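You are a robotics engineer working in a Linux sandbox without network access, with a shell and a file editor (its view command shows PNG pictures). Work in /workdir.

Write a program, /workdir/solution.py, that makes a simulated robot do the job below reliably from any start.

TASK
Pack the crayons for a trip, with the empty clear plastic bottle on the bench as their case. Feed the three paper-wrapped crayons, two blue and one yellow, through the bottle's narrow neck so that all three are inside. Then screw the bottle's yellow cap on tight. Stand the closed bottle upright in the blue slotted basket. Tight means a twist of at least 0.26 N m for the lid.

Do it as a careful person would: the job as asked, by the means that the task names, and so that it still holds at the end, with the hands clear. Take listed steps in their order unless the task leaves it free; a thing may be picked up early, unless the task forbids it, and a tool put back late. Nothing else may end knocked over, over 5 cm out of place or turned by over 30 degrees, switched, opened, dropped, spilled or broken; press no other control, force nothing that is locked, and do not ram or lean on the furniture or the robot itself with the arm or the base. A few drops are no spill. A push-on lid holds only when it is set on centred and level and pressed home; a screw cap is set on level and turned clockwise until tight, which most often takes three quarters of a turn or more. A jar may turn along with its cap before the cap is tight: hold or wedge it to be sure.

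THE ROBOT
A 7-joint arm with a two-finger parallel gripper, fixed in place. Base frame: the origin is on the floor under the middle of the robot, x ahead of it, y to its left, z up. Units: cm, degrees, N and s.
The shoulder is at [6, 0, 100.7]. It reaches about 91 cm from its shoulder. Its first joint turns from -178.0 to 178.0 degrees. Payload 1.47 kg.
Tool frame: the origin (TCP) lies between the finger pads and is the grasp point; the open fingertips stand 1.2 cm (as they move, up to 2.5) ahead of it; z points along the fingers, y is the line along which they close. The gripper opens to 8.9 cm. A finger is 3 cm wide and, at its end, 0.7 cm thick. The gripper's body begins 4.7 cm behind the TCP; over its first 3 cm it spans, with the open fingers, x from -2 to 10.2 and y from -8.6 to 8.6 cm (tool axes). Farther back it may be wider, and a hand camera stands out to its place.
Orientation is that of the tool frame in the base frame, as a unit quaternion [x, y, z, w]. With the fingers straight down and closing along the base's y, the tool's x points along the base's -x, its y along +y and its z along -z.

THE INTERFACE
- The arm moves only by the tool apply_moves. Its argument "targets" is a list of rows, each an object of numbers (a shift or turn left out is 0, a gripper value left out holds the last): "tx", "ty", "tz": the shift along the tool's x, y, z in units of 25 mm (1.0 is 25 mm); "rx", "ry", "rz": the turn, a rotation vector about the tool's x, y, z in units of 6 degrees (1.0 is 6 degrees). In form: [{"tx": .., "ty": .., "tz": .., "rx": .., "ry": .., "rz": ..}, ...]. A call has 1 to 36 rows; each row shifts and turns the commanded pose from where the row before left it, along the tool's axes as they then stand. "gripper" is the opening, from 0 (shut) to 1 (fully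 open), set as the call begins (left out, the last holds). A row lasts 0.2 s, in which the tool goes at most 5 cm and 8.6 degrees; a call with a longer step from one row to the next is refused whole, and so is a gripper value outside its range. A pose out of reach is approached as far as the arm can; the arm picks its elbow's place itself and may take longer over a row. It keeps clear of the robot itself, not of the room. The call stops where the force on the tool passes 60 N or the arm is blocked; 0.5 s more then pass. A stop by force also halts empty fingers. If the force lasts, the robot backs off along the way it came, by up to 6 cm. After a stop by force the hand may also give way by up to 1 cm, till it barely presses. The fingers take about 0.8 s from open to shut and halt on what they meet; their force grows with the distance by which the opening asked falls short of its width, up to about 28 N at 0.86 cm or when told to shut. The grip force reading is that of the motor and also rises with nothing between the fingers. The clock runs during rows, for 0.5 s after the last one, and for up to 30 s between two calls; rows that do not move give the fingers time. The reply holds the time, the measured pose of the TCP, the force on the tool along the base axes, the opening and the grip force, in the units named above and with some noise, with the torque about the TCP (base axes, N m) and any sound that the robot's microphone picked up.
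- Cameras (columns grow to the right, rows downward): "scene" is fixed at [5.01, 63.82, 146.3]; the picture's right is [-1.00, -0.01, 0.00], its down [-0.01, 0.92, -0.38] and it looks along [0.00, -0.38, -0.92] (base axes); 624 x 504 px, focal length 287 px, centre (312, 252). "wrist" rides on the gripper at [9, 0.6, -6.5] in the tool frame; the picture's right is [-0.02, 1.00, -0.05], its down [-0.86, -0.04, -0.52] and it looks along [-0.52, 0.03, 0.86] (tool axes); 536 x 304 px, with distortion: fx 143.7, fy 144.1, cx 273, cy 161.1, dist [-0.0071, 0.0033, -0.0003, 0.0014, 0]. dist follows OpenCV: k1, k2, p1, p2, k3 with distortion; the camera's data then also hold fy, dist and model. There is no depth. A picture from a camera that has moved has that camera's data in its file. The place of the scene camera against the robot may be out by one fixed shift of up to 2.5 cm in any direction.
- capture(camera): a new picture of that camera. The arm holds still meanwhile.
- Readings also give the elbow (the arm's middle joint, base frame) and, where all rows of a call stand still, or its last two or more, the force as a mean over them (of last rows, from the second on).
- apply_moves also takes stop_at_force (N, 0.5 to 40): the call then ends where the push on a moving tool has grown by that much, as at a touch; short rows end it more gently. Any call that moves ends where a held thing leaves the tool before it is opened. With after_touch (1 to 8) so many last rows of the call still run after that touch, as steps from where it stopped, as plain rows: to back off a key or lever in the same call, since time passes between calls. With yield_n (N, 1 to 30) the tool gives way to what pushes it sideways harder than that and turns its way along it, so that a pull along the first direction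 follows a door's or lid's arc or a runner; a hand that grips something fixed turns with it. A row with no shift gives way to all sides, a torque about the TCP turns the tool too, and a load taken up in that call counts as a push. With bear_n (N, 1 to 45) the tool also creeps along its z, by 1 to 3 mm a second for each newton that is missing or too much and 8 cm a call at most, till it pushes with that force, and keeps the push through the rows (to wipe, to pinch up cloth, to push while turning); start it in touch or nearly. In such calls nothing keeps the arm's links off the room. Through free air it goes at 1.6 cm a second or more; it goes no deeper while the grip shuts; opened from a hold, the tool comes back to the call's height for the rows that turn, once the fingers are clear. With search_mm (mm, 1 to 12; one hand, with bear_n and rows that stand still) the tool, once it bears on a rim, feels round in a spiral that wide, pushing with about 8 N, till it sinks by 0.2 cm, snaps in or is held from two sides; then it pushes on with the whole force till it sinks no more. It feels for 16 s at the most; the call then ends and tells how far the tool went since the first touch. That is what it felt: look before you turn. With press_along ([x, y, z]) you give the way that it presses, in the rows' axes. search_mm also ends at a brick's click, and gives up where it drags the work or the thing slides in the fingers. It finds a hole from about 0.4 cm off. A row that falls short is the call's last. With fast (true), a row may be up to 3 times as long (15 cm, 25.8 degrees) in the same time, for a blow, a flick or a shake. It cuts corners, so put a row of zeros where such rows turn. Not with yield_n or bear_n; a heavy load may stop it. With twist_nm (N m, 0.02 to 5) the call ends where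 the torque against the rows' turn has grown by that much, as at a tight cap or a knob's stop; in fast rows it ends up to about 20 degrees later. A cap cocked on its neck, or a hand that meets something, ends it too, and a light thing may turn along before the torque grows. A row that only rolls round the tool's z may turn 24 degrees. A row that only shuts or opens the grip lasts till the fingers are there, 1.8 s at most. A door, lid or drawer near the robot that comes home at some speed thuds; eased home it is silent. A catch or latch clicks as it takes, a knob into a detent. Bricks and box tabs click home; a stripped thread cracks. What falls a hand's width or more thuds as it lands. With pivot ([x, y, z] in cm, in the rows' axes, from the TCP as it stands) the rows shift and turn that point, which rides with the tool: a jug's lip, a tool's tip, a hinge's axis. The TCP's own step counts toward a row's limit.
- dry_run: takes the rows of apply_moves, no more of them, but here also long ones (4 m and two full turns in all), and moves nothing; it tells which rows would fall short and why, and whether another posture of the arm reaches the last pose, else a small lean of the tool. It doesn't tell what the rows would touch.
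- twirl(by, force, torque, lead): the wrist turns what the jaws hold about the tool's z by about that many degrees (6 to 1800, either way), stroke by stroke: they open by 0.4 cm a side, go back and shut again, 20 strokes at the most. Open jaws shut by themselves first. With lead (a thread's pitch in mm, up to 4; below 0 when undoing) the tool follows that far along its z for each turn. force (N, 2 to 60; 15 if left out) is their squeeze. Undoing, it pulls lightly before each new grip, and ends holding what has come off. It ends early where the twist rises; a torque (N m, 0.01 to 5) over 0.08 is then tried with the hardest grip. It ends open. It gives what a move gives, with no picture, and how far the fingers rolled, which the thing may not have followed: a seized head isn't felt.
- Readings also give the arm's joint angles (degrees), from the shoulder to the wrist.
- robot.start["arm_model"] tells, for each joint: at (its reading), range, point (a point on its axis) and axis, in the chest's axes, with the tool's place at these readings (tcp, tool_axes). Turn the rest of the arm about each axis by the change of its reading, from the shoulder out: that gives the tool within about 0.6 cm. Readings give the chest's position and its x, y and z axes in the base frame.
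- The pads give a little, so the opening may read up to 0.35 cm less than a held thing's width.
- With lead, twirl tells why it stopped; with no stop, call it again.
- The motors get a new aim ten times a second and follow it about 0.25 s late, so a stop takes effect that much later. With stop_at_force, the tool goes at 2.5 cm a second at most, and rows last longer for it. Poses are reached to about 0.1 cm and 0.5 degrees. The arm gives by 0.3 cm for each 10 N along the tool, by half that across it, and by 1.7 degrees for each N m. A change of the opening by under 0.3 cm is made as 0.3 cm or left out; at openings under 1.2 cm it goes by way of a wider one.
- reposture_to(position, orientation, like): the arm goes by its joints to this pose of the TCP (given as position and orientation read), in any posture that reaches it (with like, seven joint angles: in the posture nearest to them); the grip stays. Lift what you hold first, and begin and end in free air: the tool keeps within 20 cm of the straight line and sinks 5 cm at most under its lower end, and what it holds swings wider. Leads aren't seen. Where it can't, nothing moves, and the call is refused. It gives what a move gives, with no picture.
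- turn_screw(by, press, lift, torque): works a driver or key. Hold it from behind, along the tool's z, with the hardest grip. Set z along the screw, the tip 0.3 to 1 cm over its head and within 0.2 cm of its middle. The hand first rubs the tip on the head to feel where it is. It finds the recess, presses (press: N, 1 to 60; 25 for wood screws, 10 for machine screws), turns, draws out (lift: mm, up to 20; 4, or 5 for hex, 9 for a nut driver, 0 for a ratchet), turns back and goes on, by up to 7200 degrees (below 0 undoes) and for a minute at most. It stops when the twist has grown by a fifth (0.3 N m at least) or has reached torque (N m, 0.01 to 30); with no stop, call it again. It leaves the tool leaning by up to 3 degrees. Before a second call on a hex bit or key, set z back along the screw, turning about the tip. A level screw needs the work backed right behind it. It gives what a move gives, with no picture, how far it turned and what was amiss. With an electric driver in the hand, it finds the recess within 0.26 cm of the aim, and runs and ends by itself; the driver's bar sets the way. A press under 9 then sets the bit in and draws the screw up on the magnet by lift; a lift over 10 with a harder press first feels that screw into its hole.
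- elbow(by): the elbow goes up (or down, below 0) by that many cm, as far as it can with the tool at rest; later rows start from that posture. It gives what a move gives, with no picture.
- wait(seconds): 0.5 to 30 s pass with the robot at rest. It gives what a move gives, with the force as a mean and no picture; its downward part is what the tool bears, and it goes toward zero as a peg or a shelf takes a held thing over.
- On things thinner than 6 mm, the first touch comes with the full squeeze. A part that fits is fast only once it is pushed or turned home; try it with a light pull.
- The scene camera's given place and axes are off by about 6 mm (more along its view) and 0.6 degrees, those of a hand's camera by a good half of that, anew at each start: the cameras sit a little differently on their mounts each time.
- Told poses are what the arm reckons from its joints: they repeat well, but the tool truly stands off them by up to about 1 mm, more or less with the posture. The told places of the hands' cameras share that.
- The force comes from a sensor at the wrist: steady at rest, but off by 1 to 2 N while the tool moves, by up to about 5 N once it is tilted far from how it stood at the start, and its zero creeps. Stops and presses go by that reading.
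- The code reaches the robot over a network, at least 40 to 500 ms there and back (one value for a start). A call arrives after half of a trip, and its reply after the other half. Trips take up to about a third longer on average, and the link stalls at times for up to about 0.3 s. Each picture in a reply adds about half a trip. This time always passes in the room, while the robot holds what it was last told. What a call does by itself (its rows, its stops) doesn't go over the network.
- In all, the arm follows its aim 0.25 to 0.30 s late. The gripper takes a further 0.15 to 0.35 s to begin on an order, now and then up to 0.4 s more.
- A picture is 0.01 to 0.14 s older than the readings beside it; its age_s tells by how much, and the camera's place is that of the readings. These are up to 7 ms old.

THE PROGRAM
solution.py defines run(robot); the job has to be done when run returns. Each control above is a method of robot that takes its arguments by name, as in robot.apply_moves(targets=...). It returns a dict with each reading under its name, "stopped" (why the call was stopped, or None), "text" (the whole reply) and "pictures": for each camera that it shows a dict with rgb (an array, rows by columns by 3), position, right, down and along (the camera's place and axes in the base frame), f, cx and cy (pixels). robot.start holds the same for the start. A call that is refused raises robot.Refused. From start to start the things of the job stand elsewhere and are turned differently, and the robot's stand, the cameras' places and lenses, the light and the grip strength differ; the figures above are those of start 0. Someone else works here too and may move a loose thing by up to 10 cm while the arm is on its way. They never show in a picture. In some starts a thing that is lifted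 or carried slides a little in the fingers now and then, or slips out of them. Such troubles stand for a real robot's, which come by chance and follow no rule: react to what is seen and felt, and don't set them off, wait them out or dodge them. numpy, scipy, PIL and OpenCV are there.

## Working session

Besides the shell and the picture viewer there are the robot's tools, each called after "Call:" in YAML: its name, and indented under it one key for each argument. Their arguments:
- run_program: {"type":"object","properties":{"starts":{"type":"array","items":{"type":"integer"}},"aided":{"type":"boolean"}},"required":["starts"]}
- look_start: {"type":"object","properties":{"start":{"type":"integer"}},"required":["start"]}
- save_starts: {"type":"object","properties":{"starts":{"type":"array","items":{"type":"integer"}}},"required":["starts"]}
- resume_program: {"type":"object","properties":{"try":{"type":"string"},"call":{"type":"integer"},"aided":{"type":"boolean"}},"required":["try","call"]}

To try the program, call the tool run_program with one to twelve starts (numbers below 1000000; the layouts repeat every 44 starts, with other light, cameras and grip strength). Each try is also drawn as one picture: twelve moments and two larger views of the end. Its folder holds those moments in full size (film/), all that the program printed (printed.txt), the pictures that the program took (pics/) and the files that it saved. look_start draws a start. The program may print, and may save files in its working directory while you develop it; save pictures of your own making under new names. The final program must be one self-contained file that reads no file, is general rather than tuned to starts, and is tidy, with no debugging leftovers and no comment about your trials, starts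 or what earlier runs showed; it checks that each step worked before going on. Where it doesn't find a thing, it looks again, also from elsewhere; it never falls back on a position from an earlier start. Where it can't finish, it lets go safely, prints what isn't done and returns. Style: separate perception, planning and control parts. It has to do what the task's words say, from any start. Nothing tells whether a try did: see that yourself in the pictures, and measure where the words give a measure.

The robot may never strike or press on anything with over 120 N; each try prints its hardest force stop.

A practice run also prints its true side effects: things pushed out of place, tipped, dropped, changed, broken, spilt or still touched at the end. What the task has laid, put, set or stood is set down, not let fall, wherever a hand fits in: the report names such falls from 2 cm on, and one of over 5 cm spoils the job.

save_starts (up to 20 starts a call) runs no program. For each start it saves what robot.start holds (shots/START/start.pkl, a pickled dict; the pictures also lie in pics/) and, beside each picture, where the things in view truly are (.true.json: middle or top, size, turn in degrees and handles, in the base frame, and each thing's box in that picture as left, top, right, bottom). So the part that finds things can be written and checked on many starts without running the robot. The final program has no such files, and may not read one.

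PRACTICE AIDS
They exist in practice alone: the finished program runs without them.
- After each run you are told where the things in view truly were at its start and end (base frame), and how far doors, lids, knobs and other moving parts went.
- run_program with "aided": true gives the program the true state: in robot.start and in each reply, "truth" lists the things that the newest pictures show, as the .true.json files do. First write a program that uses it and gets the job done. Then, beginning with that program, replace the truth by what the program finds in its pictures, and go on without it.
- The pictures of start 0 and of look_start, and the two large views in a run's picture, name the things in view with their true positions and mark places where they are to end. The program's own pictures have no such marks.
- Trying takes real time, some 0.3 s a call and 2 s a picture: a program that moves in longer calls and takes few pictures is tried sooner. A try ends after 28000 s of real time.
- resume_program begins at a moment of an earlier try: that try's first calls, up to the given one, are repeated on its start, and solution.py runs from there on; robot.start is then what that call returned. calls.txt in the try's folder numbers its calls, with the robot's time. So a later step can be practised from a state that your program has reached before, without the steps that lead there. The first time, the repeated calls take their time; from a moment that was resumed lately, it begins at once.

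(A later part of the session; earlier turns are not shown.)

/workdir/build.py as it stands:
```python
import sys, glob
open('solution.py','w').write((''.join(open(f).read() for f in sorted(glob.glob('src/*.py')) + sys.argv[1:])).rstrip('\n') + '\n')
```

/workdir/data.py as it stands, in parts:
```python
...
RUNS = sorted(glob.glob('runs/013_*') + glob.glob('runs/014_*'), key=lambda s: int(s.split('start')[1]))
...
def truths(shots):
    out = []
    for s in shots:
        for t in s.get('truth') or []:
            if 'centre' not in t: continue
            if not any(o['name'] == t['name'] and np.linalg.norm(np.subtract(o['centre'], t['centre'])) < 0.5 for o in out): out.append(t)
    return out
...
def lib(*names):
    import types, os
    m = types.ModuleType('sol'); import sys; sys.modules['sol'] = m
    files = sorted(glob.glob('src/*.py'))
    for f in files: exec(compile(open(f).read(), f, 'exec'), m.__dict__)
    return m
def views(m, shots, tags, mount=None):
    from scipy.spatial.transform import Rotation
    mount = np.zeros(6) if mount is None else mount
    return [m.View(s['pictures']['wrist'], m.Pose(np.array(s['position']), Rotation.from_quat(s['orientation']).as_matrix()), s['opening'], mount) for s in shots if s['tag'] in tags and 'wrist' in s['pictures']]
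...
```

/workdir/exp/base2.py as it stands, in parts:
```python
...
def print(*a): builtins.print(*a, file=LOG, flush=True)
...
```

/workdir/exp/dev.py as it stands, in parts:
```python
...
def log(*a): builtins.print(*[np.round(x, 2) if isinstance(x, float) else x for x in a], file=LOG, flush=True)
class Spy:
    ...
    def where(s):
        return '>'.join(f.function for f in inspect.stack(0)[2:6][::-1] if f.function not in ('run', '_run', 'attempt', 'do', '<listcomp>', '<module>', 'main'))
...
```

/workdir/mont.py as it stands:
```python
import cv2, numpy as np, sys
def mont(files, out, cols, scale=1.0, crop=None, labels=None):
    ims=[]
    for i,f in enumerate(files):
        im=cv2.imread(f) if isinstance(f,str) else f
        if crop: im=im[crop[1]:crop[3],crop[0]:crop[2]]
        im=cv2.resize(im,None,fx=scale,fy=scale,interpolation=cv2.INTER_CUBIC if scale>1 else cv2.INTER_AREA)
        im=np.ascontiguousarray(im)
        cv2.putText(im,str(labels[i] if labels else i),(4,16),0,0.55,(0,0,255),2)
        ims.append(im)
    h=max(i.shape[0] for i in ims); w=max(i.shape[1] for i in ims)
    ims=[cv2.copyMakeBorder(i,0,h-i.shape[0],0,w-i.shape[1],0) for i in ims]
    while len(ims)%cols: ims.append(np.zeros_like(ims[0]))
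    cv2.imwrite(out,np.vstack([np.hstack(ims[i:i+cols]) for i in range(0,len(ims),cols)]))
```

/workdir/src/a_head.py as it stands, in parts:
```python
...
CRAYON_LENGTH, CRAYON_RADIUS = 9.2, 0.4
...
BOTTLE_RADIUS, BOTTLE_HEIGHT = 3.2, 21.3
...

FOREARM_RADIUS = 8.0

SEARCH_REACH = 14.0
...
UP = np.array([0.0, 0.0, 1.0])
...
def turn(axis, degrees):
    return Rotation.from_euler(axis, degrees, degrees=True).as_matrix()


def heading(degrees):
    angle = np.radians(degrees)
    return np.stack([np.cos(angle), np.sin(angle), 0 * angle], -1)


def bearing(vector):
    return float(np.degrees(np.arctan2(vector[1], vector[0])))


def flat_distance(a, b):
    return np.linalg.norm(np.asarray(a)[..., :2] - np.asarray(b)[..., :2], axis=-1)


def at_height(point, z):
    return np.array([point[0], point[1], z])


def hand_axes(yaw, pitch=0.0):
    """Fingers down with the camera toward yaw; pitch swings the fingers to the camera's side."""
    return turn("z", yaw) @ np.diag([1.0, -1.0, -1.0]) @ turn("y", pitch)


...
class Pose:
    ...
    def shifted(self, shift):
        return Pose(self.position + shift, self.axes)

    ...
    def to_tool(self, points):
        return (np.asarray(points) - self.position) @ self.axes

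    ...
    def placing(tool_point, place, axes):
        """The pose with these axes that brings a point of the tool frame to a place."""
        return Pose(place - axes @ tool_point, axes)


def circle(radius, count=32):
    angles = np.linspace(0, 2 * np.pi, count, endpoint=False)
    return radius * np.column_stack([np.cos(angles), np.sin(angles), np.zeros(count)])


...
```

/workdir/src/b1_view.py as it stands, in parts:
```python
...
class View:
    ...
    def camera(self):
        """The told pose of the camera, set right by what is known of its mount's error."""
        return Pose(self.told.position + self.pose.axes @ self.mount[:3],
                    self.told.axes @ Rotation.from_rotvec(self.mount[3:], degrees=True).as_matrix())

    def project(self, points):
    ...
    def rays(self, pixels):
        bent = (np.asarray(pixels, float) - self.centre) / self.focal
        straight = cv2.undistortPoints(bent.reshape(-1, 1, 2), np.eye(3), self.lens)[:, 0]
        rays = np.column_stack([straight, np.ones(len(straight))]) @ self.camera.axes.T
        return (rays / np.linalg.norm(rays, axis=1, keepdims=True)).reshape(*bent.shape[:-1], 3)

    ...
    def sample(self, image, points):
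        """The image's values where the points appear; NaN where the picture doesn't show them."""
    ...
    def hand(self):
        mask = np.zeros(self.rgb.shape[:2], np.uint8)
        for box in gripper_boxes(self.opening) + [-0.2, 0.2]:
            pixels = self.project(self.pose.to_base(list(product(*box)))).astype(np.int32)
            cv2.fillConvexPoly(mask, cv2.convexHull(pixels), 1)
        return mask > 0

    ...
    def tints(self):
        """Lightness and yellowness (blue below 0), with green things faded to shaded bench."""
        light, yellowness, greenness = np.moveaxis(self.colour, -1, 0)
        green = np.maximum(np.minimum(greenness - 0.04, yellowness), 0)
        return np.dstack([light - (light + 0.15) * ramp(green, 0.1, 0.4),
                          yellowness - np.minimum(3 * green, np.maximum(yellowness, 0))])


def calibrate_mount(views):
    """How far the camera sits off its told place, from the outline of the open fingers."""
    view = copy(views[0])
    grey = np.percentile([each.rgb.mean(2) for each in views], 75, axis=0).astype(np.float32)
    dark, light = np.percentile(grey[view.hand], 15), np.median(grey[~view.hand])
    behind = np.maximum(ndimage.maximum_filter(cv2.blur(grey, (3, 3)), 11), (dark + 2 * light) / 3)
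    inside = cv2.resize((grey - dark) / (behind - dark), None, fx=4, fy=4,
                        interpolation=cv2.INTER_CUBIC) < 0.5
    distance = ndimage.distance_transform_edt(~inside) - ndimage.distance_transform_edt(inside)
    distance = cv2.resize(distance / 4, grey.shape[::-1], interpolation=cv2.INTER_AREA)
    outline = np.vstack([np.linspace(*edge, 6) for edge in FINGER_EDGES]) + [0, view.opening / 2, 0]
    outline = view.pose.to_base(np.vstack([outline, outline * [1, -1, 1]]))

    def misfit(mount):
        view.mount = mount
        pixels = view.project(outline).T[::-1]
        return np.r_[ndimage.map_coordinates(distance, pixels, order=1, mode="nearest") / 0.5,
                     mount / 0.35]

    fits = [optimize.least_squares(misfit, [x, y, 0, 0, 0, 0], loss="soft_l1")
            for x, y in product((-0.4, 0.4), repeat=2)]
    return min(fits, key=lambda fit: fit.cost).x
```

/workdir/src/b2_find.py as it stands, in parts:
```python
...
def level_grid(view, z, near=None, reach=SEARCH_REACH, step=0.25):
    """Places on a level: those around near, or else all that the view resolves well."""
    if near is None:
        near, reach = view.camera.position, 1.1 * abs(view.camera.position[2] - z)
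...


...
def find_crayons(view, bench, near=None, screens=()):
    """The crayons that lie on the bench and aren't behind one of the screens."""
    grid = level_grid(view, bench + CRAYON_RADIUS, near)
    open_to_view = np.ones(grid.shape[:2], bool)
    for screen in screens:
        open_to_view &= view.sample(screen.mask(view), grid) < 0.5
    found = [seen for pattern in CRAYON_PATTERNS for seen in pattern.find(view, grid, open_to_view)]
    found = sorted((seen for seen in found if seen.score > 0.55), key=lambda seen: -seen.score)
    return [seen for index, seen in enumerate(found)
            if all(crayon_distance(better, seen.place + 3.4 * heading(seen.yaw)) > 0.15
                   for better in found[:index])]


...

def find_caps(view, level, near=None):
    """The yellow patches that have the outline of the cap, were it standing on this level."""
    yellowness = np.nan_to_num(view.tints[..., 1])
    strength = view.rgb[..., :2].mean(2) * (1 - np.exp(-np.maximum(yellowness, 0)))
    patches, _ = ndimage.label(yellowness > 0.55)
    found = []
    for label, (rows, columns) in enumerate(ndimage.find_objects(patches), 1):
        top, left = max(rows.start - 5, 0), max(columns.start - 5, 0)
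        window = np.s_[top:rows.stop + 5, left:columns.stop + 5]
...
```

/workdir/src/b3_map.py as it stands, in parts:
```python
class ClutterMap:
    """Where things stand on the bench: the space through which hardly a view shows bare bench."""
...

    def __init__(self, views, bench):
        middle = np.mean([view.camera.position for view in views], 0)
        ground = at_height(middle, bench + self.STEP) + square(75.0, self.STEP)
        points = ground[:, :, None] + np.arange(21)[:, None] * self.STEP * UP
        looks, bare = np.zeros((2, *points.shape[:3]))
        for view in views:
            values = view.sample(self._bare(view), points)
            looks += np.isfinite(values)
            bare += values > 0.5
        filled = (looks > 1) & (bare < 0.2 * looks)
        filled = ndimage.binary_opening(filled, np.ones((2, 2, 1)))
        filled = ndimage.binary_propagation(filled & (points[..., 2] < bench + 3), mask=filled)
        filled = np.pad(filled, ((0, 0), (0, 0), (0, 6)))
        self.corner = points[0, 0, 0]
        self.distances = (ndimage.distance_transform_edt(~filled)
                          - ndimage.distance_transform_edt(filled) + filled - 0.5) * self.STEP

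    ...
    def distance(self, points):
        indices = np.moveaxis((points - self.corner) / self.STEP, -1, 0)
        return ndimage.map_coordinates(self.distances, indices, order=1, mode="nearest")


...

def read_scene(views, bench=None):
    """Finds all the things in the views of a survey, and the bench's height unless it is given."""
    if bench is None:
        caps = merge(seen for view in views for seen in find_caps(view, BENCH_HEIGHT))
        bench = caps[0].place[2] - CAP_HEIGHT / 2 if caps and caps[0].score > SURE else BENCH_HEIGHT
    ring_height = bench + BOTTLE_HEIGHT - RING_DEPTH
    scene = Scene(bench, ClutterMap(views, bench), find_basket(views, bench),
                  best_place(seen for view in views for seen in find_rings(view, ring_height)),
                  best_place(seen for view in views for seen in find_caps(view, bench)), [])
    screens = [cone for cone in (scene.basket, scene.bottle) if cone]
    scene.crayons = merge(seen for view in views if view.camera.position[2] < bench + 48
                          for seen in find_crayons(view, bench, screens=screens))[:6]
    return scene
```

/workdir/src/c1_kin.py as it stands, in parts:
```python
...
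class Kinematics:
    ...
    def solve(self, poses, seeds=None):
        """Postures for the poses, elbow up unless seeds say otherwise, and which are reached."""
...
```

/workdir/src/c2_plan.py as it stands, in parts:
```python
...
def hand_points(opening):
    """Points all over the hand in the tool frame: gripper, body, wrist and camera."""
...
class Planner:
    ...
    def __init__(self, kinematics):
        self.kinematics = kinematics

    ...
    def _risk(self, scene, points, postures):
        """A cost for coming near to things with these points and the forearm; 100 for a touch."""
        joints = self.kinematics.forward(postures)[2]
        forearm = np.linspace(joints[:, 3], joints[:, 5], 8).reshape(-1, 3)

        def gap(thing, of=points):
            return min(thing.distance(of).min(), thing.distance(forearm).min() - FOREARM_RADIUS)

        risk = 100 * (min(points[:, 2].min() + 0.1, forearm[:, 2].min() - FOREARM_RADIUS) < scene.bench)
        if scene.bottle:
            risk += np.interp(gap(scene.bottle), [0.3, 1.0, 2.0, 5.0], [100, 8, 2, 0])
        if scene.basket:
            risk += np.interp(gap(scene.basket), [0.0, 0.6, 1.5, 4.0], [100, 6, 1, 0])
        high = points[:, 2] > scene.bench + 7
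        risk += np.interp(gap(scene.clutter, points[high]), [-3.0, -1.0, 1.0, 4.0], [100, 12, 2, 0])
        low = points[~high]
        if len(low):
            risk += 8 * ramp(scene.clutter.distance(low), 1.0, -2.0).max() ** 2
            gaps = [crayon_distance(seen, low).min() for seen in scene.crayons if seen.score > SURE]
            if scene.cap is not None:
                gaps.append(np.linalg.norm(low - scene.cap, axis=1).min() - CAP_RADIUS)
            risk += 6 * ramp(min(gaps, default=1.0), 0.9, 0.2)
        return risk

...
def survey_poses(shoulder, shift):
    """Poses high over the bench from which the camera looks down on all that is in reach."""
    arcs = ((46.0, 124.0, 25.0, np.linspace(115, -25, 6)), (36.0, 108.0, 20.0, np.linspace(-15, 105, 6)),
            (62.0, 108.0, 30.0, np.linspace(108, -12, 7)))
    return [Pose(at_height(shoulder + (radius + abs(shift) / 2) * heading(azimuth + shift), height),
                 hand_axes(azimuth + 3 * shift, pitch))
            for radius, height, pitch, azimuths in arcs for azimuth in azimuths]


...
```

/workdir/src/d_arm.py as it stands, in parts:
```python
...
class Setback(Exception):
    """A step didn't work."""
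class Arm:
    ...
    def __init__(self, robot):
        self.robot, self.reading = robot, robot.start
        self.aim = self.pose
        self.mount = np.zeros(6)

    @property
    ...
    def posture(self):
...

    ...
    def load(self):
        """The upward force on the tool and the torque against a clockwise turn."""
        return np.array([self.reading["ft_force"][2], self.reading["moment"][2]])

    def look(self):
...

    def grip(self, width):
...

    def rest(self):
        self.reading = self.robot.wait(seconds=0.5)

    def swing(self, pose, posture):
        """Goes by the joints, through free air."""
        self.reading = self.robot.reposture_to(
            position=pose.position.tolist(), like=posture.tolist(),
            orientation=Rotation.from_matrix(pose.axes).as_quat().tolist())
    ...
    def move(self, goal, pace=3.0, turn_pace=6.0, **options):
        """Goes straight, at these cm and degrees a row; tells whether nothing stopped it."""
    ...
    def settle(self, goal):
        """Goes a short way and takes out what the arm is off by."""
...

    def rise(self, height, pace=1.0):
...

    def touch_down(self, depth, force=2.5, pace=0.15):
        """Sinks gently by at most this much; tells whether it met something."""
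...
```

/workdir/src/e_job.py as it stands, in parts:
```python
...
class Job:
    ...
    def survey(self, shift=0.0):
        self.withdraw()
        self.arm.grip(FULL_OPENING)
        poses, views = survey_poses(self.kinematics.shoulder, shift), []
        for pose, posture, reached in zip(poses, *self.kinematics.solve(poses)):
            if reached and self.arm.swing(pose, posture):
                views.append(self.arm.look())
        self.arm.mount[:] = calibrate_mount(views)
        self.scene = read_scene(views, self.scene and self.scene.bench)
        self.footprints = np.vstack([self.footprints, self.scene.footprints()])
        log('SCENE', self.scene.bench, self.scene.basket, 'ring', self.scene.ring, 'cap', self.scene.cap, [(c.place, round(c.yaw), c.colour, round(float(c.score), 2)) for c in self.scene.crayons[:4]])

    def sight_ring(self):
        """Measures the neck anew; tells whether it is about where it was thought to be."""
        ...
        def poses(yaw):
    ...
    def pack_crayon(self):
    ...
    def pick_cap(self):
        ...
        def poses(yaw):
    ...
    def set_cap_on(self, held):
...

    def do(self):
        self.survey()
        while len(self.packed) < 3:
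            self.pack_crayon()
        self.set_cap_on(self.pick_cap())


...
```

```bash
cd /workdir && cat runs/015_start0/log.txt
```

```text
SCENE 75.97 Cone(foot=array([55.01, 45.28, 75.97]), foot_radius=np.float64(6.859484220287262), top_radius=np.float64(10.14223738285331), height=np.float64(20.57845266086179)) ring [31.65 35.42 95.98] cap [41.49 39.62 76.62] [(array([16.52, 66.23, 76.5 ]), 178, 'blue', 0.92), (array([20.86, 41.7 , 76.27]), 115, 'blue', 0.9), (array([ 7.29, 58.61, 76.77]), 231, 'yellow', 0.77), (array([61.69, -1.35, 76.37]), 126, 'yellow', 0.52)]
PLAN a crayon CrayonGrasp(flip=0, pitch=25.0, offset=2.0, skew=0.0) 10.89 [  66.49   33.74    5.32   52.79   21.3   100.39 -104.07]
 40 50.3 pack_crayon>pick_crayon>grip [ 66.6  -12.91 107.99] F [ 0.6 -1.  -0.2] Mz 0.07 op 3.95  
 41 52.7 pack_crayon>pick_crayon>go_to>swing [ 65.53  18.96 108.97] F [-0.3 -0.2  0.3] Mz 0.02 op 3.95 q[ 13  15   2  83   6  63 -34] 
 42 55.0 pack_crayon>pick_crayon>go_to>swing [ 16.78  58.33 108.95] F [-0.6  0.4 -0.3] Mz 0.01 op 3.95 q[  67   33    3   52   22  100 -104] 
 43 58.6 pack_crayon>pick_crayon>go_to>move [18.17 66.14 82.86] F [-0.5  0.5 -0.5] Mz 0.03 op 3.95  
 44    shot 19 pack_crayon>pick_crayon>look 
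CRAYON Sighting(place=array([16.52, 66.11, 76.37]), score=np.float64(0.7892200465777558), eye=array([12.67, 67.11, 92.11]), yaw=np.float64(177.2), colour='blue')
 45 60.6 pack_crayon>pick_crayon>move [18.19 66.02 79.76] F [-0.5  0.3 -0.3] Mz 0.01 op 2.97  
 46 63.3 pack_crayon>pick_crayon>touch_down>move [18.2  66.05 78.87] F [-0.5  0.1  0.2] Mz 0.02 op 2.9  stopped in row 10: the force on the tool changed by as much as was asked; the commanded pose now lies on the row's line, as far along as the tool got
BENCH 75.96
 47 64.2 pack_crayon>pick_crayon>rise>move [18.21 66.06 78.87] F [-0.5  0.2 -0.1] Mz 0.02 op 2.97  
 48 65.6 pack_crayon>pick_crayon>grip [18.21 66.06 78.88] F [-0.4  0.3  0. ] Mz 0.02 op 0.8  
HOLD [ 0.46 -0.    3.  ]
 49 67.2 pick_crayon>withdraw>rise>move [18.17 66.03 82.91] F [-0.4  0.  -0.7] Mz 0.01 op 0.8  
 50 70.0 pack_crayon>pick_crayon>withdraw>move [ 16.73  58.32 108.86] F [-0.4  0.7 -0.8] Mz 0.04 op 0.8  
 51    shot 20 pack_crayon>pick_crayon>look  HELD crayon [0.3  0.01 2.97] tilt 0
PLAN the bottle 330.0 0.42 [ 34.17   0.83   0.13  95.82  36.14 100.85  65.68]
 52 75.0 pack_crayon>feed_crayon>go_to>swing [ 31.38  35.55 112.81] F [-1.1  0.6 -0.3] Mz 0.01 op 0.8 q[ 37   1  -3  95  36 101  65] 
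 53 76.2 pack_crayon>feed_crayon>go_to>move [ 31.33  35.63 109.12] F [-1.3  0.7 -0.2] Mz 0.02 op 0.8  
 54    shot 21 pack_crayon>feed_crayon>sight_ring>look  HELD crayon [ 0.51 -0.01  2.99] tilt 65
RING [31.58 35.4  95.98] 0.86
 55 78.6 pack_crayon>feed_crayon>move [ 33.84  34.14 105.24] F [-1.6  0.8 -0.8] Mz 0.0 op 0.8  
 56    shot 22 pack_crayon>feed_crayon>sight_ring>look  HELD crayon [ 0.53 -0.02  2.98] tilt 90
RING [31.9  35.15 95.98] 0.59
 57 79.9 pack_crayon>feed_crayon>move [ 34.03  33.9  104.64] F [-1.4  0.8 -0.9] Mz 0.03 op 0.8  
 58 83.5 pack_crayon>feed_crayon>touch_down>move [ 34.08  33.87 100.64] F [-1.5  0.8 -0.9] Mz -0.01 op 0.8  
 59    shot 23 pack_crayon>feed_crayon>look  HELD crayon [0.43 0.02 2.96] tilt 90
 60 85.2 pack_crayon>feed_crayon>grip [ 34.09  33.87 100.67] F [-1.5  0.7 -0.7] Mz -0.01 op 2.2  heard: thud
 61    shot 24 pack_crayon>feed_crayon>look 
 62 88.0 pack_crayon>feed_crayon>move [ 34.1   33.87 105.21] F [-1.6  0.6 -0.8] Mz -0.02 op 2.2  
 63 90.0 pack_crayon>feed_crayon>move [ 31.64  35.31 109.2 ] F [-1.1  0.8 -0.2] Mz 0.04 op 2.2  
 64 91.1 pack_crayon>feed_crayon>withdraw>move [ 31.56  35.36 112.73] F [-1.2  1.  -0.3] Mz 0.03 op 2.2  
PLAN a crayon CrayonGrasp(flip=1, pitch=45.0, offset=2.0, skew=25.0) 17.57 [ 94.83  16.54  -4.11  82.7  -33.69 109.9  127.03]
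 65 92.8 pack_crayon>pick_crayon>grip [ 31.56  35.35 112.73] F [-1.3  0.9 -0.3] Mz 0.02 op 3.99  
 66 94.2 pack_crayon>pick_crayon>go_to>swing [ 26.46  36.47 109.32] F [ 0.   0.2 -0.9] Mz 0.01 op 3.99 q[ 46   6   6  87  12 107  87] 
 67 95.7 pack_crayon>pick_crayon>go_to>swing [ 23.65  38.73 109.48] F [ 1.3 -0.6 -0.6] Mz -0.07 op 3.99 q[ 73  12  -2  80 -10 112 105] 
 68 97.1 pack_crayon>pick_crayon>go_to>swing [ 19.48  43.94 108.82] F [ 1.3 -1.5 -0.8] Mz 0.05 op 3.99 q[ 93  16  -1  82 -34 110 127] 
 69 99.9 pack_crayon>pick_crayon>go_to>move [19.49 43.92 82.82] F [ 1.5 -1.4 -0.6] Mz 0.01 op 3.99  
 70    shot 25 pack_crayon>pick_crayon>look 
CRAYON Sighting(place=array([21.08, 41.63, 76.36]), score=np.float64(0.7991399900757458), eye=array([20.66, 41.98, 93.36]), yaw=np.float64(114.80000000000001), colour='blue')
 71 101.9 pack_crayon>pick_crayon>move [19.7  43.91 79.65] F [ 1.5 -1.5 -0.6] Mz 0.01 op 3.01  
 72 104.3 pack_crayon>pick_crayon>touch_down>move [19.67 43.92 78.78] F [ 1.9 -1.6 -0.3] Mz -0.01 op 3.01  stopped in row 9: the force on the tool changed by as much as was asked; the commanded pose now lies on the row's line, as far along as the tool got
BENCH 75.95
 73 105.3 pack_crayon>pick_crayon>rise>move [19.67 43.92 78.78] F [ 1.7 -1.5 -0.4] Mz 0.0 op 3.01  
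 74 106.8 pack_crayon>pick_crayon>grip [19.75 43.9  78.83] F [ 1.9 -1.4 -0.4] Mz -0.01 op 0.8  
HOLD [0.01 0.   3.51]
 75 108.4 pick_crayon>withdraw>rise>move [19.71 43.93 82.77] F [ 1.7 -1.6 -0.9] Mz 0.0 op 0.8  
 76 111.0 pack_crayon>pick_crayon>withdraw>move [ 19.6   43.92 108.73] F [ 1.8 -1.4 -1. ] Mz -0.02 op 0.8  
 77    shot 26 pack_crayon>pick_crayon>look  HELD crayon [ 0.16 -0.13  3.59] tilt 0
PLAN the bottle 270.0 0.12 [ 49.53 -18.69  -1.55 113.83  13.55  70.25 135.04]
 78 113.0 pack_crayon>feed_crayon>go_to>swing [ 25.54  39.74 111.78] F [ 0.6 -0.3  0.4] Mz -0.02 op 0.8 q[ 77   0  -8  91 -10  96 130] 
 79 114.4 pack_crayon>feed_crayon>go_to>swing [ 31.91  35.93 113.43] F [-0.7  0.4  0.4] Mz -0.01 op 0.8 q[ 51 -18  -3 113  12  70 135] 
 80 115.6 pack_crayon>feed_crayon>go_to>move [ 31.88  35.92 109.77] F [-0.7  0.3  0.6] Mz 0.0 op 0.8  
 81    shot 27 pack_crayon>feed_crayon>sight_ring>look  HELD crayon [ 0.13 -0.23  3.54] tilt 65
RING [31.63 35.4  95.98] 0.82
 82 118.0 pack_crayon>feed_crayon>move [ 31.65  32.92 105.84] F [-1.5  0.5  0.4] Mz -0.12 op 0.8  
 83    shot 28 pack_crayon>feed_crayon>sight_ring>look  HELD crayon [ 0.09 -0.16  3.48] tilt 90
RING [31.58 35.3  95.98] 0.67
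 84 119.4 pack_crayon>feed_crayon>move [ 31.64  32.8  105.42] F [-1.6  0.5  0.5] Mz -0.11 op 0.8  
 85 123.3 pack_crayon>feed_crayon>touch_down>move [ 31.67  32.81 100.59] F [-1.6  0.6  0.4] Mz -0.13 op 0.8  
 86    shot 29 pack_crayon>feed_crayon>look  HELD crayon [ 0.08 -0.15  3.59] tilt 90
 87 125.2 pack_crayon>feed_crayon>grip [ 31.67  32.81 100.62] F [-1.6  0.4  0.5] Mz -0.12 op 2.2  heard: thud
 88    shot 30 pack_crayon>feed_crayon>look 
 89 127.5 pack_crayon>feed_crayon>move [ 31.64  32.83 105.87] F [-1.5  0.6  0.5] Mz -0.12 op 2.2  
 90 129.4 pack_crayon>feed_crayon>move [ 31.66  36.04 109.7 ] F [-0.8  0.4  0.4] Mz -0.01 op 2.2  
 91 130.5 pack_crayon>feed_crayon>withdraw>move [ 31.64  36.   113.33] F [-0.7  0.5  0.3] Mz -0.01 op 2.2  
PLAN a crayon CrayonGrasp(flip=1, pitch=12.0, offset=2.0, skew=0.0) 16.79 [94.31 12.37 -2.17 84.68 -7.71 74.02 42.77]
 92 132.4 pack_crayon>pick_crayon>grip [ 31.63  36.02 113.34] F [-0.8  0.6  0.3] Mz -0.02 op 3.99  
 93 135.3 pack_crayon>pick_crayon>go_to>swing [  6.56  57.82 108.65] F [-0.4  0.   0.3] Mz 0.01 op 3.99 q[91 12  1 85 -8 73 43] 
 94 137.9 pack_crayon>pick_crayon>go_to>move [ 6.62 57.83 82.66] F [-0.3  0.2  0.4] Mz 0.01 op 3.99  
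 95    shot 31 pack_crayon>pick_crayon>look 
CRAYON Sighting(place=array([ 7.22, 58.47, 76.35]), score=np.float64(0.6143773465226985), eye=array([11.92, 63.17, 90.35]), yaw=np.float64(229.0), colour='yellow')
 96 139.8 pack_crayon>pick_crayon>move [ 6.48 57.71 79.51] F [-0.3  0.2  0.5] Mz 0.01 op 3.01  
 97 142.3 pack_crayon>pick_crayon>touch_down>move [ 6.51 57.72 78.7 ] F [-0.3  0.   0.8] Mz 0.0 op 3.01  stopped in row 9: the force on the tool changed by as much as was asked; the commanded pose now lies on the row's line, as far along as the tool got
BENCH 75.94
 98 143.2 pack_crayon>pick_crayon>rise>move [ 6.51 57.72 78.7 ] F [-0.4  0.   0.5] Mz 0.0 op 3.01  
 99 144.8 pack_crayon>pick_crayon>grip [ 6.61 57.71 78.79] F [-0.2 -0.1  0.4] Mz 0.02 op 0.8  
HOLD [ 0.45 -0.    2.6 ]
100 146.3 pick_crayon>withdraw>rise>move [ 6.49 57.67 82.71] F [-0.3  0.   0.2] Mz 0.01 op 0.8  
101 149.0 pack_crayon>pick_crayon>withdraw>move [  6.34  57.57 108.72] F [-0.2  0.1  0.3] Mz 0.01 op 0.8  
102    shot 32 pack_crayon>pick_crayon>look  HELD crayon [0.61 0.04 2.6 ] tilt 0
PLAN the bottle 345.0 0.15 [ 30.16  14.47   1.98  83.92  40.46 116.73  54.29]
103 151.0 pack_crayon>feed_crayon>go_to>swing [ 18.33  50.29 110.24] F [ 0.1  0.3 -0.3] Mz 0.02 op 0.8 q[69 14  4 75  7 95 49] 
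104 152.3 pack_crayon>feed_crayon>go_to>swing [ 25.69  42.68 111.53] F [-0.2  0.5 -0.5] Mz 0.04 op 0.8 q[ 50  15   2  75  24 109  54] 
105 153.7 pack_crayon>feed_crayon>go_to>swing [ 31.39  35.33 112.05] F [-0.8  0.6 -0.9] Mz 0.06 op 0.8 q[ 30  14   1  84  40 116  54] 
106 154.8 pack_crayon>feed_crayon>go_to>move [ 31.45  35.35 108.39] F [-0.7  0.8 -0.7] Mz 0.07 op 0.8  
107    shot 33 pack_crayon>feed_crayon>sight_ring>look  HELD crayon [0.65 0.09 2.6 ] tilt 66
RING [31.54 35.38 95.98] 0.83
108 156.9 pack_crayon>feed_crayon>move [ 33.91  34.74 104.4 ] F [-1.   0.6 -1.6] Mz 0.04 op 0.8  
109    shot 34 pack_crayon>feed_crayon>sight_ring>look  HELD crayon [0.58 0.06 2.55] tilt 92
Traceback (most recent call last):
  File "solution.py", line 1118, in run
    try: _run(SPY)
         ~~~~^^^^^
  File "solution.py", line 1079, in run
    Job(robot).do()
    ~~~~~~~~~~~~~^^
  File "solution.py", line 1074, in do
    self.pack_crayon()
    ~~~~~~~~~~~~~~~~^^
  File "solution.py", line 1021, in pack_crayon
    self.feed_crayon(*self.pick_crayon())
    ~~~~~~~~~~~~~~~~^^^^^^^^^^^^^^^^^^^^^
  File "solution.py", line 1009, in feed_crayon
    self.sight_ring()
    ~~~~~~~~~~~~~~~^^
  File "solution.py", line 955, in sight_ring
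    raise Setback("the bottle isn't where it was")
<run_path>.Setback: the bottle isn't where it was

cpu 8.59
```

```bash
cd /workdir && cat > shots.py <<'E'
import sys; from data import *; from mont import mont
run=glob.glob('runs/'+sys.argv[1])[0]; S=load(run); idx=eval('list(np.r_[%s])'%sys.argv[2]); cols=int(sys.argv[3]) if len(sys.argv)>3 else 3
sc=float(sys.argv[4]) if len(sys.argv)>4 else 0.9
def br(im): return np.clip(im*(150/np.percentile(im,70)),0,255).astype(np.uint8)
mont([br(bgr(S[i],list(S[i]['pictures'])[0])) for i in idx],'tmp/m.png',cols,sc,labels=[str(i) for i in idx])
E
cat > showmap.py <<'E'
import sys; from data import *; from mont import mont
m=lib(); ims=[]; lab=[]
for pat in sys.argv[1:]:
  for r in sorted(glob.glob('runs/'+pat)):
    S=[s for s in load(r) if 'survey' in s['tag']][:19]; T=truths(S); tags={s['tag'] for s in S}
    mount=m.calibrate_mount(views(m,S,tags)); V=views(m,S,tags,mount); sc=m.read_scene(V); M=sc.clutter
    f=M.distances<0; h=(f*np.arange(1,f.shape[2]+1)).max(2)*M.STEP
    im=cv2.applyColorMap((h*9).astype(np.uint8),cv2.COLORMAP_TURBO); im[h==0]=230
    k=4; im=cv2.resize(im,None,fx=k,fy=k,interpolation=cv2.INTER_NEAREST)
    for t in T:
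        if 'size' not in t: continue
        p=((np.array(t['centre'])-M.corner)[[1,0]]/M.STEP+0.5)*k
        if t['name']=='crayon':
            d=m.heading(t['yaw'])[[1,0]]*4.6*k/M.STEP; cv2.line(im,tuple((p-d).astype(int)),tuple((p+d).astype(int)),(255,0,255),1)
        else: cv2.circle(im,tuple(p.astype(int)),int(t['size'][0]/2*k/M.STEP),(0,0,0),1)
    ims.append(im[::-1,::-1]); lab.append(r.split('start')[1])
mont(ims,'tmp/m2.png',min(3,len(ims)),labels=lab)
E
python3 shots.py 015_start0 19:25,26,28,34; python3 showmap.py 015_start0
```

```text
(no output)
```

View /workdir/tmp/m.png

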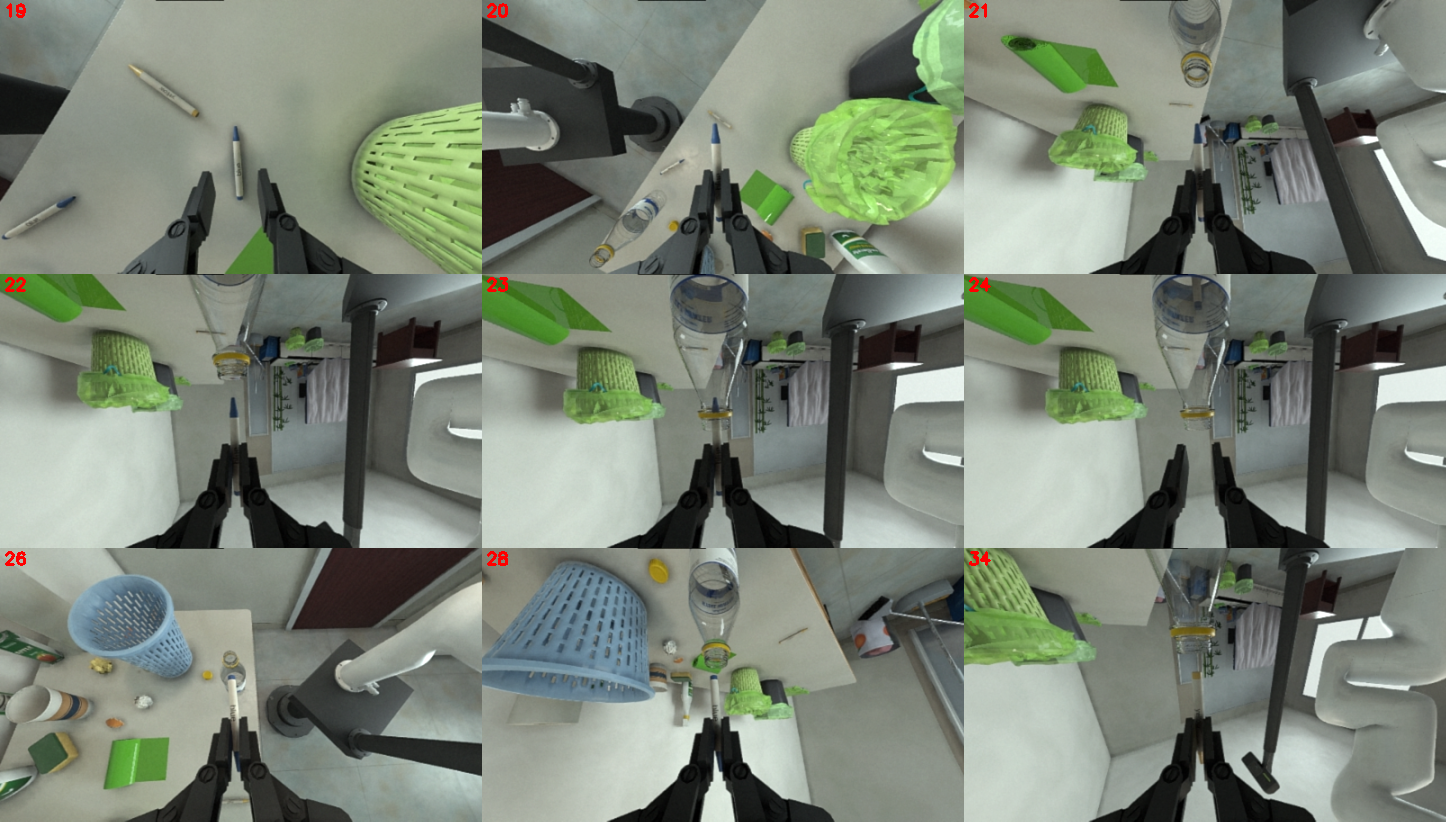

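View /workdir/tmp/m2.png

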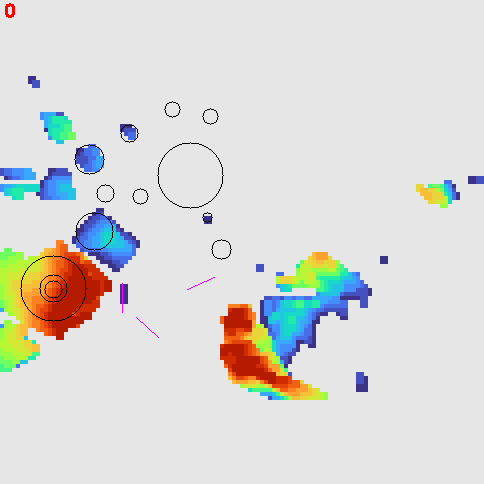

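```bash
cd /workdir && python3 - <<'E'
from data import *
from mont import mont
m=lib(); S=load('runs/015_start0'); tags={s['tag'] for s in S}; mount=m.calibrate_mount(views(m,S[:19],tags)); V=views(m,S,tags,mount)
def tri(obs):
    A=np.zeros((3,3));b=np.zeros(3)
    for i,p in obs:
        r=V[i].rays(np.array(p)/0.9); W=np.eye(3)-np.outer(r,r); A+=W; b+=W@V[i].camera.position
    return np.linalg.solve(A,b)
print('pole foot',tri([(20,(585-482,74)),(26,(360,742-548)),(21,(1300-964,88))]))
print('robot foot',tri([(20,(540-482,130)),(26,(352,676-548))]))
print('round foot',tri([(20,(660-482,122)),(26,(290,712-548))]))
P=tri([(20,(585-482,74)),(26,(360,742-548)),(21,(1300-964,88))])
r=V[34].rays(np.array([1265-964,770-548])/0.9); e=V[34].camera.position; t=(P-e)[:2]@r[:2]/(r[:2]@r[:2]); print('top',e+t*r)
ims=[]
for r in RUNS[1:10]:
    S=load(r); v=views(m,S,('neck',))[1]; im=np.clip(v.rgb[...,::-1]*1.6,0,255).astype(np.uint8).copy()
    for z in range(0,30,3): cv2.circle(im,tuple(v.project(P+[0,0,z]).astype(int)),2,(0,0,255),-1)
    ims.append(im)
mont(ims,'tmp/m.png',3,0.8)
E
```

```text
pole foot [-10.07  17.75  74.61]
robot foot [ 5.64  0.16 74.28]
round foot [-2.46 -0.07 -8.73]
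top [-10.07  17.75 153.48]
```

View /workdir/tmp/m.png

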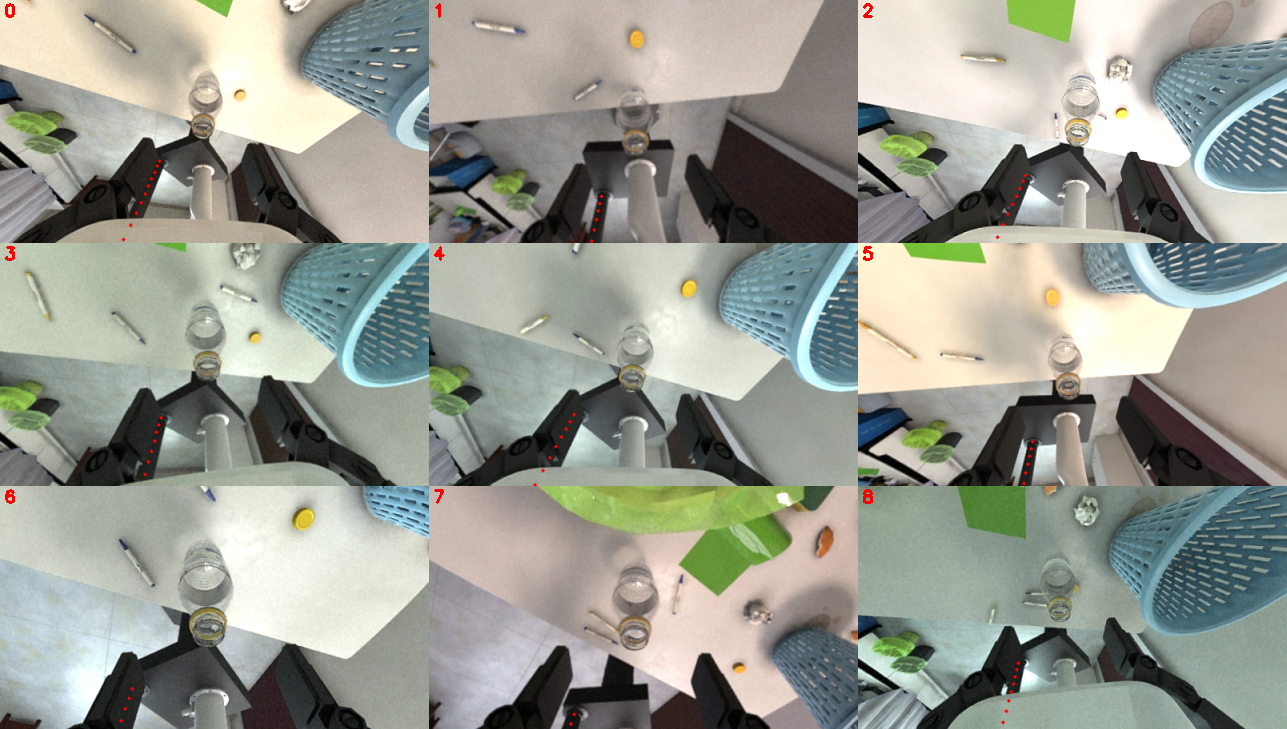

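```bash
cd /workdir && cat > ed.py <<'E'
def sub(f, *pairs):
    s = open(f).read()
    for a, b in zip(pairs[::2], pairs[1::2]):
        assert s.count(a) >= 1, (f, a)
        s = s.replace(a, b)
    open(f, 'w').write(s)
def cut(f, a, b, new):
    s = open(f).read(); i = s.index(a); j = s.index(b, i + 1) if b else len(s)
    open(f, 'w').write(s[:i] + new + s[j:])
E
python3 - <<'E'
from ed import *
sub('src/a_head.py',"FOREARM_RADIUS = 8.0\n","FOREARM_RADIUS, COLUMN_RADIUS = 7.5, 7.0\nSTAND_POLE, STAND_RADIUS = np.array([-10.0, 17.7, 0.0]), 32.0\n")
sub('src/b3_map.py',"def __init__(self, views, bench):","def __init__(self, views, bench, shoulder):",
"""(bare < 0.2 * looks)
        filled = ndimage.binary_opening(filled, np.ones((2, 2, 1)))
""","""(bare < 0.2 * looks) & (flat_distance(points, shoulder) > STAND_RADIUS)
""","np.arange(21)[:, None]","np.arange(19)[:, None]","bench + self.STEP)","bench + 1.8)",
"""        return ndimage.map_coordinates(self.distances, indices, order=1, mode="nearest")""",
"""        above = np.maximum(indices[2] - self.distances.shape[2] + 1, 0) * self.STEP
        return ndimage.map_coordinates(self.distances, indices, order=1, mode="nearest") + above""",
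"def read_scene(views, bench=None)","def read_scene(views, shoulder, bench=None)","ClutterMap(views, bench)","ClutterMap(views, bench, shoulder)")
sub('showmap.py',"m.read_scene(V)","m.read_scene(V,np.array([6,0,100.7]))")
sub('src/c2_plan.py',"        if scene.bottle:\n","""        links = np.vstack([forearm, (joints[:, 1] + joints[:, 3]) / 2])
        stand = min(flat_distance(links, STAND_POLE).min() - FOREARM_RADIUS,
                    flat_distance(points, STAND_POLE).min() - 2,
                    flat_distance(points, self.kinematics.shoulder).min() - COLUMN_RADIUS - 3)
        risk += np.interp(stand, [0.0, 2.0, 6.0], [100, 5, 0])
        if scene.bottle:\n""","np.linspace(115, -25, 6)","np.linspace(102, -23, 6)","np.linspace(-15, 105, 6)","np.linspace(-15, 100, 6)","np.linspace(108, -12, 7)","np.linspace(103, -11, 7)")
sub('src/b1_view.py',"def calibrate_mount",'''    def softened(self, z):
        """This view, with its tints no sharper at that height than they would be from afar."""
        view, blur = copy(self), 0.15 * self.focal[0] / abs(self.camera.position[2] - z)
        shown = cv2.GaussianBlur(np.float32(~self.hand), (0, 0), blur)[..., None]
        view.tints = (cv2.GaussianBlur(np.nan_to_num(self.tints), (0, 0), blur)
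                      / np.where(self.hand[..., None], np.float32("nan"), shown))
        return view


def calibrate_mount''',"0))])\n\n\n    def soft","0))])\n\n    def soft")
sub('src/b2_find.py',"    grid = level_grid(view, bench + CRAYON_RADIUS, near)\n","    view, grid = view.softened(bench), level_grid(view, bench + CRAYON_RADIUS, near)\n",
"def find_caps",'''def ring_shows(view, ring):
    """Whether the near side of the ring shows at this place; it may be seen edge on."""
    arc = 1.55 * heading(bearing(view.camera.position - ring) + np.linspace(-55, 55, 12))
    places = ring + np.array(list(product((-0.3, 0.0, 0.3), (-0.3, 0.0, 0.3), (-0.15, 0.0, 0.15, 0.3))))
    tint = np.nan_to_num(view.sample(view.tints[..., 1], places[:, None] + arc))
    return tint.min(1).max() > 0.15


def find_caps''')
sub('src/d_arm.py',"        self.mount = np.zeros(6)\n","        self.mount, self.zero = np.zeros(6), np.zeros(2)\n",
'self.reading["moment"][2]])','self.reading["moment"][2]]) - self.zero',
'''    def rest(self):
        self.reading = self.robot.wait(seconds=0.5)
''','''    def rest(self):
        self.reading = self.robot.wait(seconds=0.5)
        return self.load

    def tare(self):
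        self.zero = self.zero + np.mean([self.rest(), self.rest()], 0)
''')
s=open('src/d_arm.py').read().rstrip('\n')+'''

    def press(self, place, force):
        """Bears down with this force, aiming off for the arm's sag to stay upright over the place."""
        for _ in range(10):
            pose, now = self.pose, self.load[0]
            goal = float(np.clip(force, now - 20, now + min(max(now, 6), 14)))
            upright = Pose(at_height(place, pose.position[2]), hand_axes(bearing(pose.axes[:, 0])))
            sag = self.aim.position - pose.position
            bend = Rotation.from_matrix(self.aim.axes @ pose.axes.T).as_rotvec()
            if now > 5:
                sag, bend = sag * goal / now, bend * [goal / now, goal / now, min(goal / now, 1)]
            else:
                sag = sag - 0.05 * (goal - now) * UP
            aim = Pose(upright.position + sag, Rotation.from_rotvec(bend).as_matrix() @ upright.axes)
            if not self.move(aim, 0.3, 1.5):
                return False
            if goal == force and abs(self.load[0] - force) < 1.2:
                return True
        return False

    def spin(self, degrees, pace, **options):
        """Rolls the hand round its own axis, clockwise as seen from behind."""
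        return self.move(Pose(self.aim.position, self.aim.axes @ turn("z", degrees)), 1.0, pace,
                         **options)


'''
open('src/d_arm.py','w').write(s)
sub('src/e_job.py',"read_scene(views, self.scene","read_scene(views, self.kinematics.shoulder, self.scene",
"""        self.sight_ring()
        arm.move(poses(option.label)[1].shifted(-0.5 * UP))
        if arm.touch_down(depth + 1.0, 2.5, 0.3):
            raise Setback("a crayon caught on the neck")
        arm.look()
""","""        arm.look()
        if arm.touch_down(depth + 1.5, 2.5, 0.3):
            raise Setback("a crayon caught on the neck")
        if not ring_shows(arm.look(), scene.ring):
            raise Setback("the bottle isn't under the crayon")
""")
cut('src/e_job.py',"    def do(self):","def run",'''    def run_cap_down(self):
        arm, axis = self.arm, self.arm.pose.position
        for force, degrees in ((4, 90), (8, 100), (12, 110)):
            arm.press(axis, force)
            arm.spin(degrees, 12.0, twist_nm=0.2)

    def regrip(self):
        arm, axis = self.arm, self.scene.ring
        arm.press(axis, 2.0)
        arm.grip(arm.opening + 0.4)
        arm.grip(arm.opening + 0.9)
        arm.spin(-140 - arm.posture[6], 22.0)
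        arm.settle(Pose(at_height(axis, arm.pose.position[2]), hand_axes(bearing(arm.pose.axes[:, 0]))))
        arm.tare()
        arm.look()
        arm.grip(0.0)

    def tighten(self):
        arm, axis, force = self.arm, self.scene.ring, 20.0
        self.regrip()
        for _ in range(12):
            arm.press(axis, force)
            arm.spin(40, 3.0, twist_nm=float(max(0.38 - arm.load[1], 0.05)))
            push, twist = arm.load
            log('TWIST', push, twist, '%.4f' % (twist / push), arm.rest())
            if twist > 0.32 or force >= 56:
                break
            if twist > 0.0028 * push:
                force = min(push * 0.38 / twist, 56.0)
        arm.press(axis, 2.0)

    def stow(self):
        scene, arm = self.scene, self.arm
        foot = arm.pose.to_tool(at_height(scene.ring, scene.bench))
        points = np.vstack([hand_points(arm.opening)] + [foot + circle(BOTTLE_RADIUS, 12) - z * UP for z in (0, 7, 14)])
        arm.rise(3.0)
        arm.look()
        arm.rise(23.0, 2.0)
        self.site = None
        arm.look()
        outward = bearing(scene.basket.foot - self.kinematics.shoulder)
        arm.move(Pose.placing(foot, scene.basket.foot + 25 * UP, Rotation.from_rotvec(-15 * heading(outward + 90), degrees=True).as_matrix() @ arm.aim.axes), 2.0)
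        arm.look()
        arm.move(Pose.placing(foot, scene.basket.foot + 2 * UP, hand_axes(bearing(arm.pose.axes[:, 0]))), 1.5)
        arm.tare()
        arm.touch_down(3.0)
        arm.look()
        arm.grip(arm.opening + 0.4)
        arm.rest()
        arm.grip(6.0)
        arm.rise(6.0)
        arm.look()

    def do(self):
        self.survey()
        while len(self.packed) < 3:
            self.pack_crayon()
        self.set_cap_on(self.pick_cap())
        self.run_cap_down()
        self.tighten()
        self.stow()


''')
sub('src/e_job.py',"        arm.look()\n        arm.touch_down(1.8)","        arm.look()\n        arm.tare()\n        arm.touch_down(1.8)")
E
python3 build.py exp/dev.py
```

```text
(no output)
```

Call:
run_program:
  starts: [0]
  aided: true

```text
start 0: the program crashed; ended at 166 s after 114 calls; force stops 0; side effects: none; picture: runs/016_start0/film.png
truly, at the start (base frame, cm): crayon middle [16.7, 66.3, 76.3], turned 179.0 degrees; bottle top [31.7, 35.3, 76.3], turned -170.0 degrees; crayon middle [7.4, 58.5, 76.3], turned -131.0 degrees; crayon middle [21.2, 41.7, 76.3], turned 116.0 degrees; water bottle middle [31.7, 35.3, 86.6], turned -170.0 degrees
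truly, at the end (base frame, cm): crayon middle [32.3, 37.2, 80.9], turned 70.0 degrees; bottle top [31.7, 35.4, 76.3], turned -170.0 degrees; crayon middle [31.8, 34.7, 80.4], turned -1.0 degrees; crayon middle [32.4, 36.3, 80.8], turned 51.0 degrees; water bottle middle [31.7, 35.4, 86.6], turned -170.0 degrees; blue waste basket top [55.0, 45.0, 76.3], turned 50.0 degrees; waste basket middle [55.0, 45.0, 86.5], turned 50.0 degrees; lid middle [41.7, 39.6, 76.6], turned 31.0 degrees
Traceback (most recent call last):
  File "solution.py", line 1225, in run
    try: _run(SPY)
         ~~~~^^^^^
  File "solution.py", line 1186, in run
    Job(robot).do()
    ~~~~~~~~~~~~~^^
  File "solution.py", line 1179, in do
    self.set_cap_on(self.pick_cap())
                    ~~~~~~~~~~~~~^^
  File "solution.py", line 1083, in pick_cap
    option = self.plan(replace(scene, cap=None), [Option(poses(yaw), 0.0, yaw) for yaw in YAWS],
  File "solution.py", line 963, in plan
    raise Setback(f"the hand has no clear way to {what}")
<run_path>.Setback: the hand has no clear way to the cap
```

```bash
cd /workdir && grep -E "^(PLAN|CRAYON)" runs/016_start0/log.txt | cut -c1-130; sed -n '/PLAN the cap/,$p' runs/016_start0/log.txt | cut -c1-170
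```

```text
PLAN a crayon CrayonGrasp(flip=1, pitch=35.0, offset=2.0, skew=0.0) 1.94 [101.97  25.22  -7.65  69.84 -31.43  90.05  98.57]
CRAYON Sighting(place=array([16.57, 66.18, 76.43]), score=np.float64(0.8376906998876743), eye=array([18.07, 65.51, 93.02]), yaw=np
PLAN the bottle 270.0 0.15 [ 49.58 -24.38  -3.36 122.8   21.71  60.83 129.05]
PLAN a crayon CrayonGrasp(flip=1, pitch=35.0, offset=2.0, skew=0.0) 0.9 [ 85.07  22.04  -2.43  69.83 -19.36 117.19 142.85]
CRAYON Sighting(place=array([21.07, 41.75, 76.33]), score=np.float64(0.8854898468353023), eye=array([20.9 , 39.82, 92.79]), yaw=np
PLAN the bottle 300.0 0.13 [ 42.02 -14.32  -2.14 110.79  29.53  79.39  95.42]
PLAN a crayon CrayonGrasp(flip=1, pitch=45.0, offset=2.0, skew=0.0) 2.3 [106.97  -4.11  -6.83 115.58 -48.16  46.56  76.5 ]
CRAYON Sighting(place=array([ 7.22, 58.6 , 76.34]), score=np.float64(0.6380968010719772), eye=array([ 7.45, 57.59, 93.36]), yaw=np
PLAN the bottle 270.0 0.15 [ 50.14 -18.52  -1.53 113.4   13.38  70.35 135.75]
```

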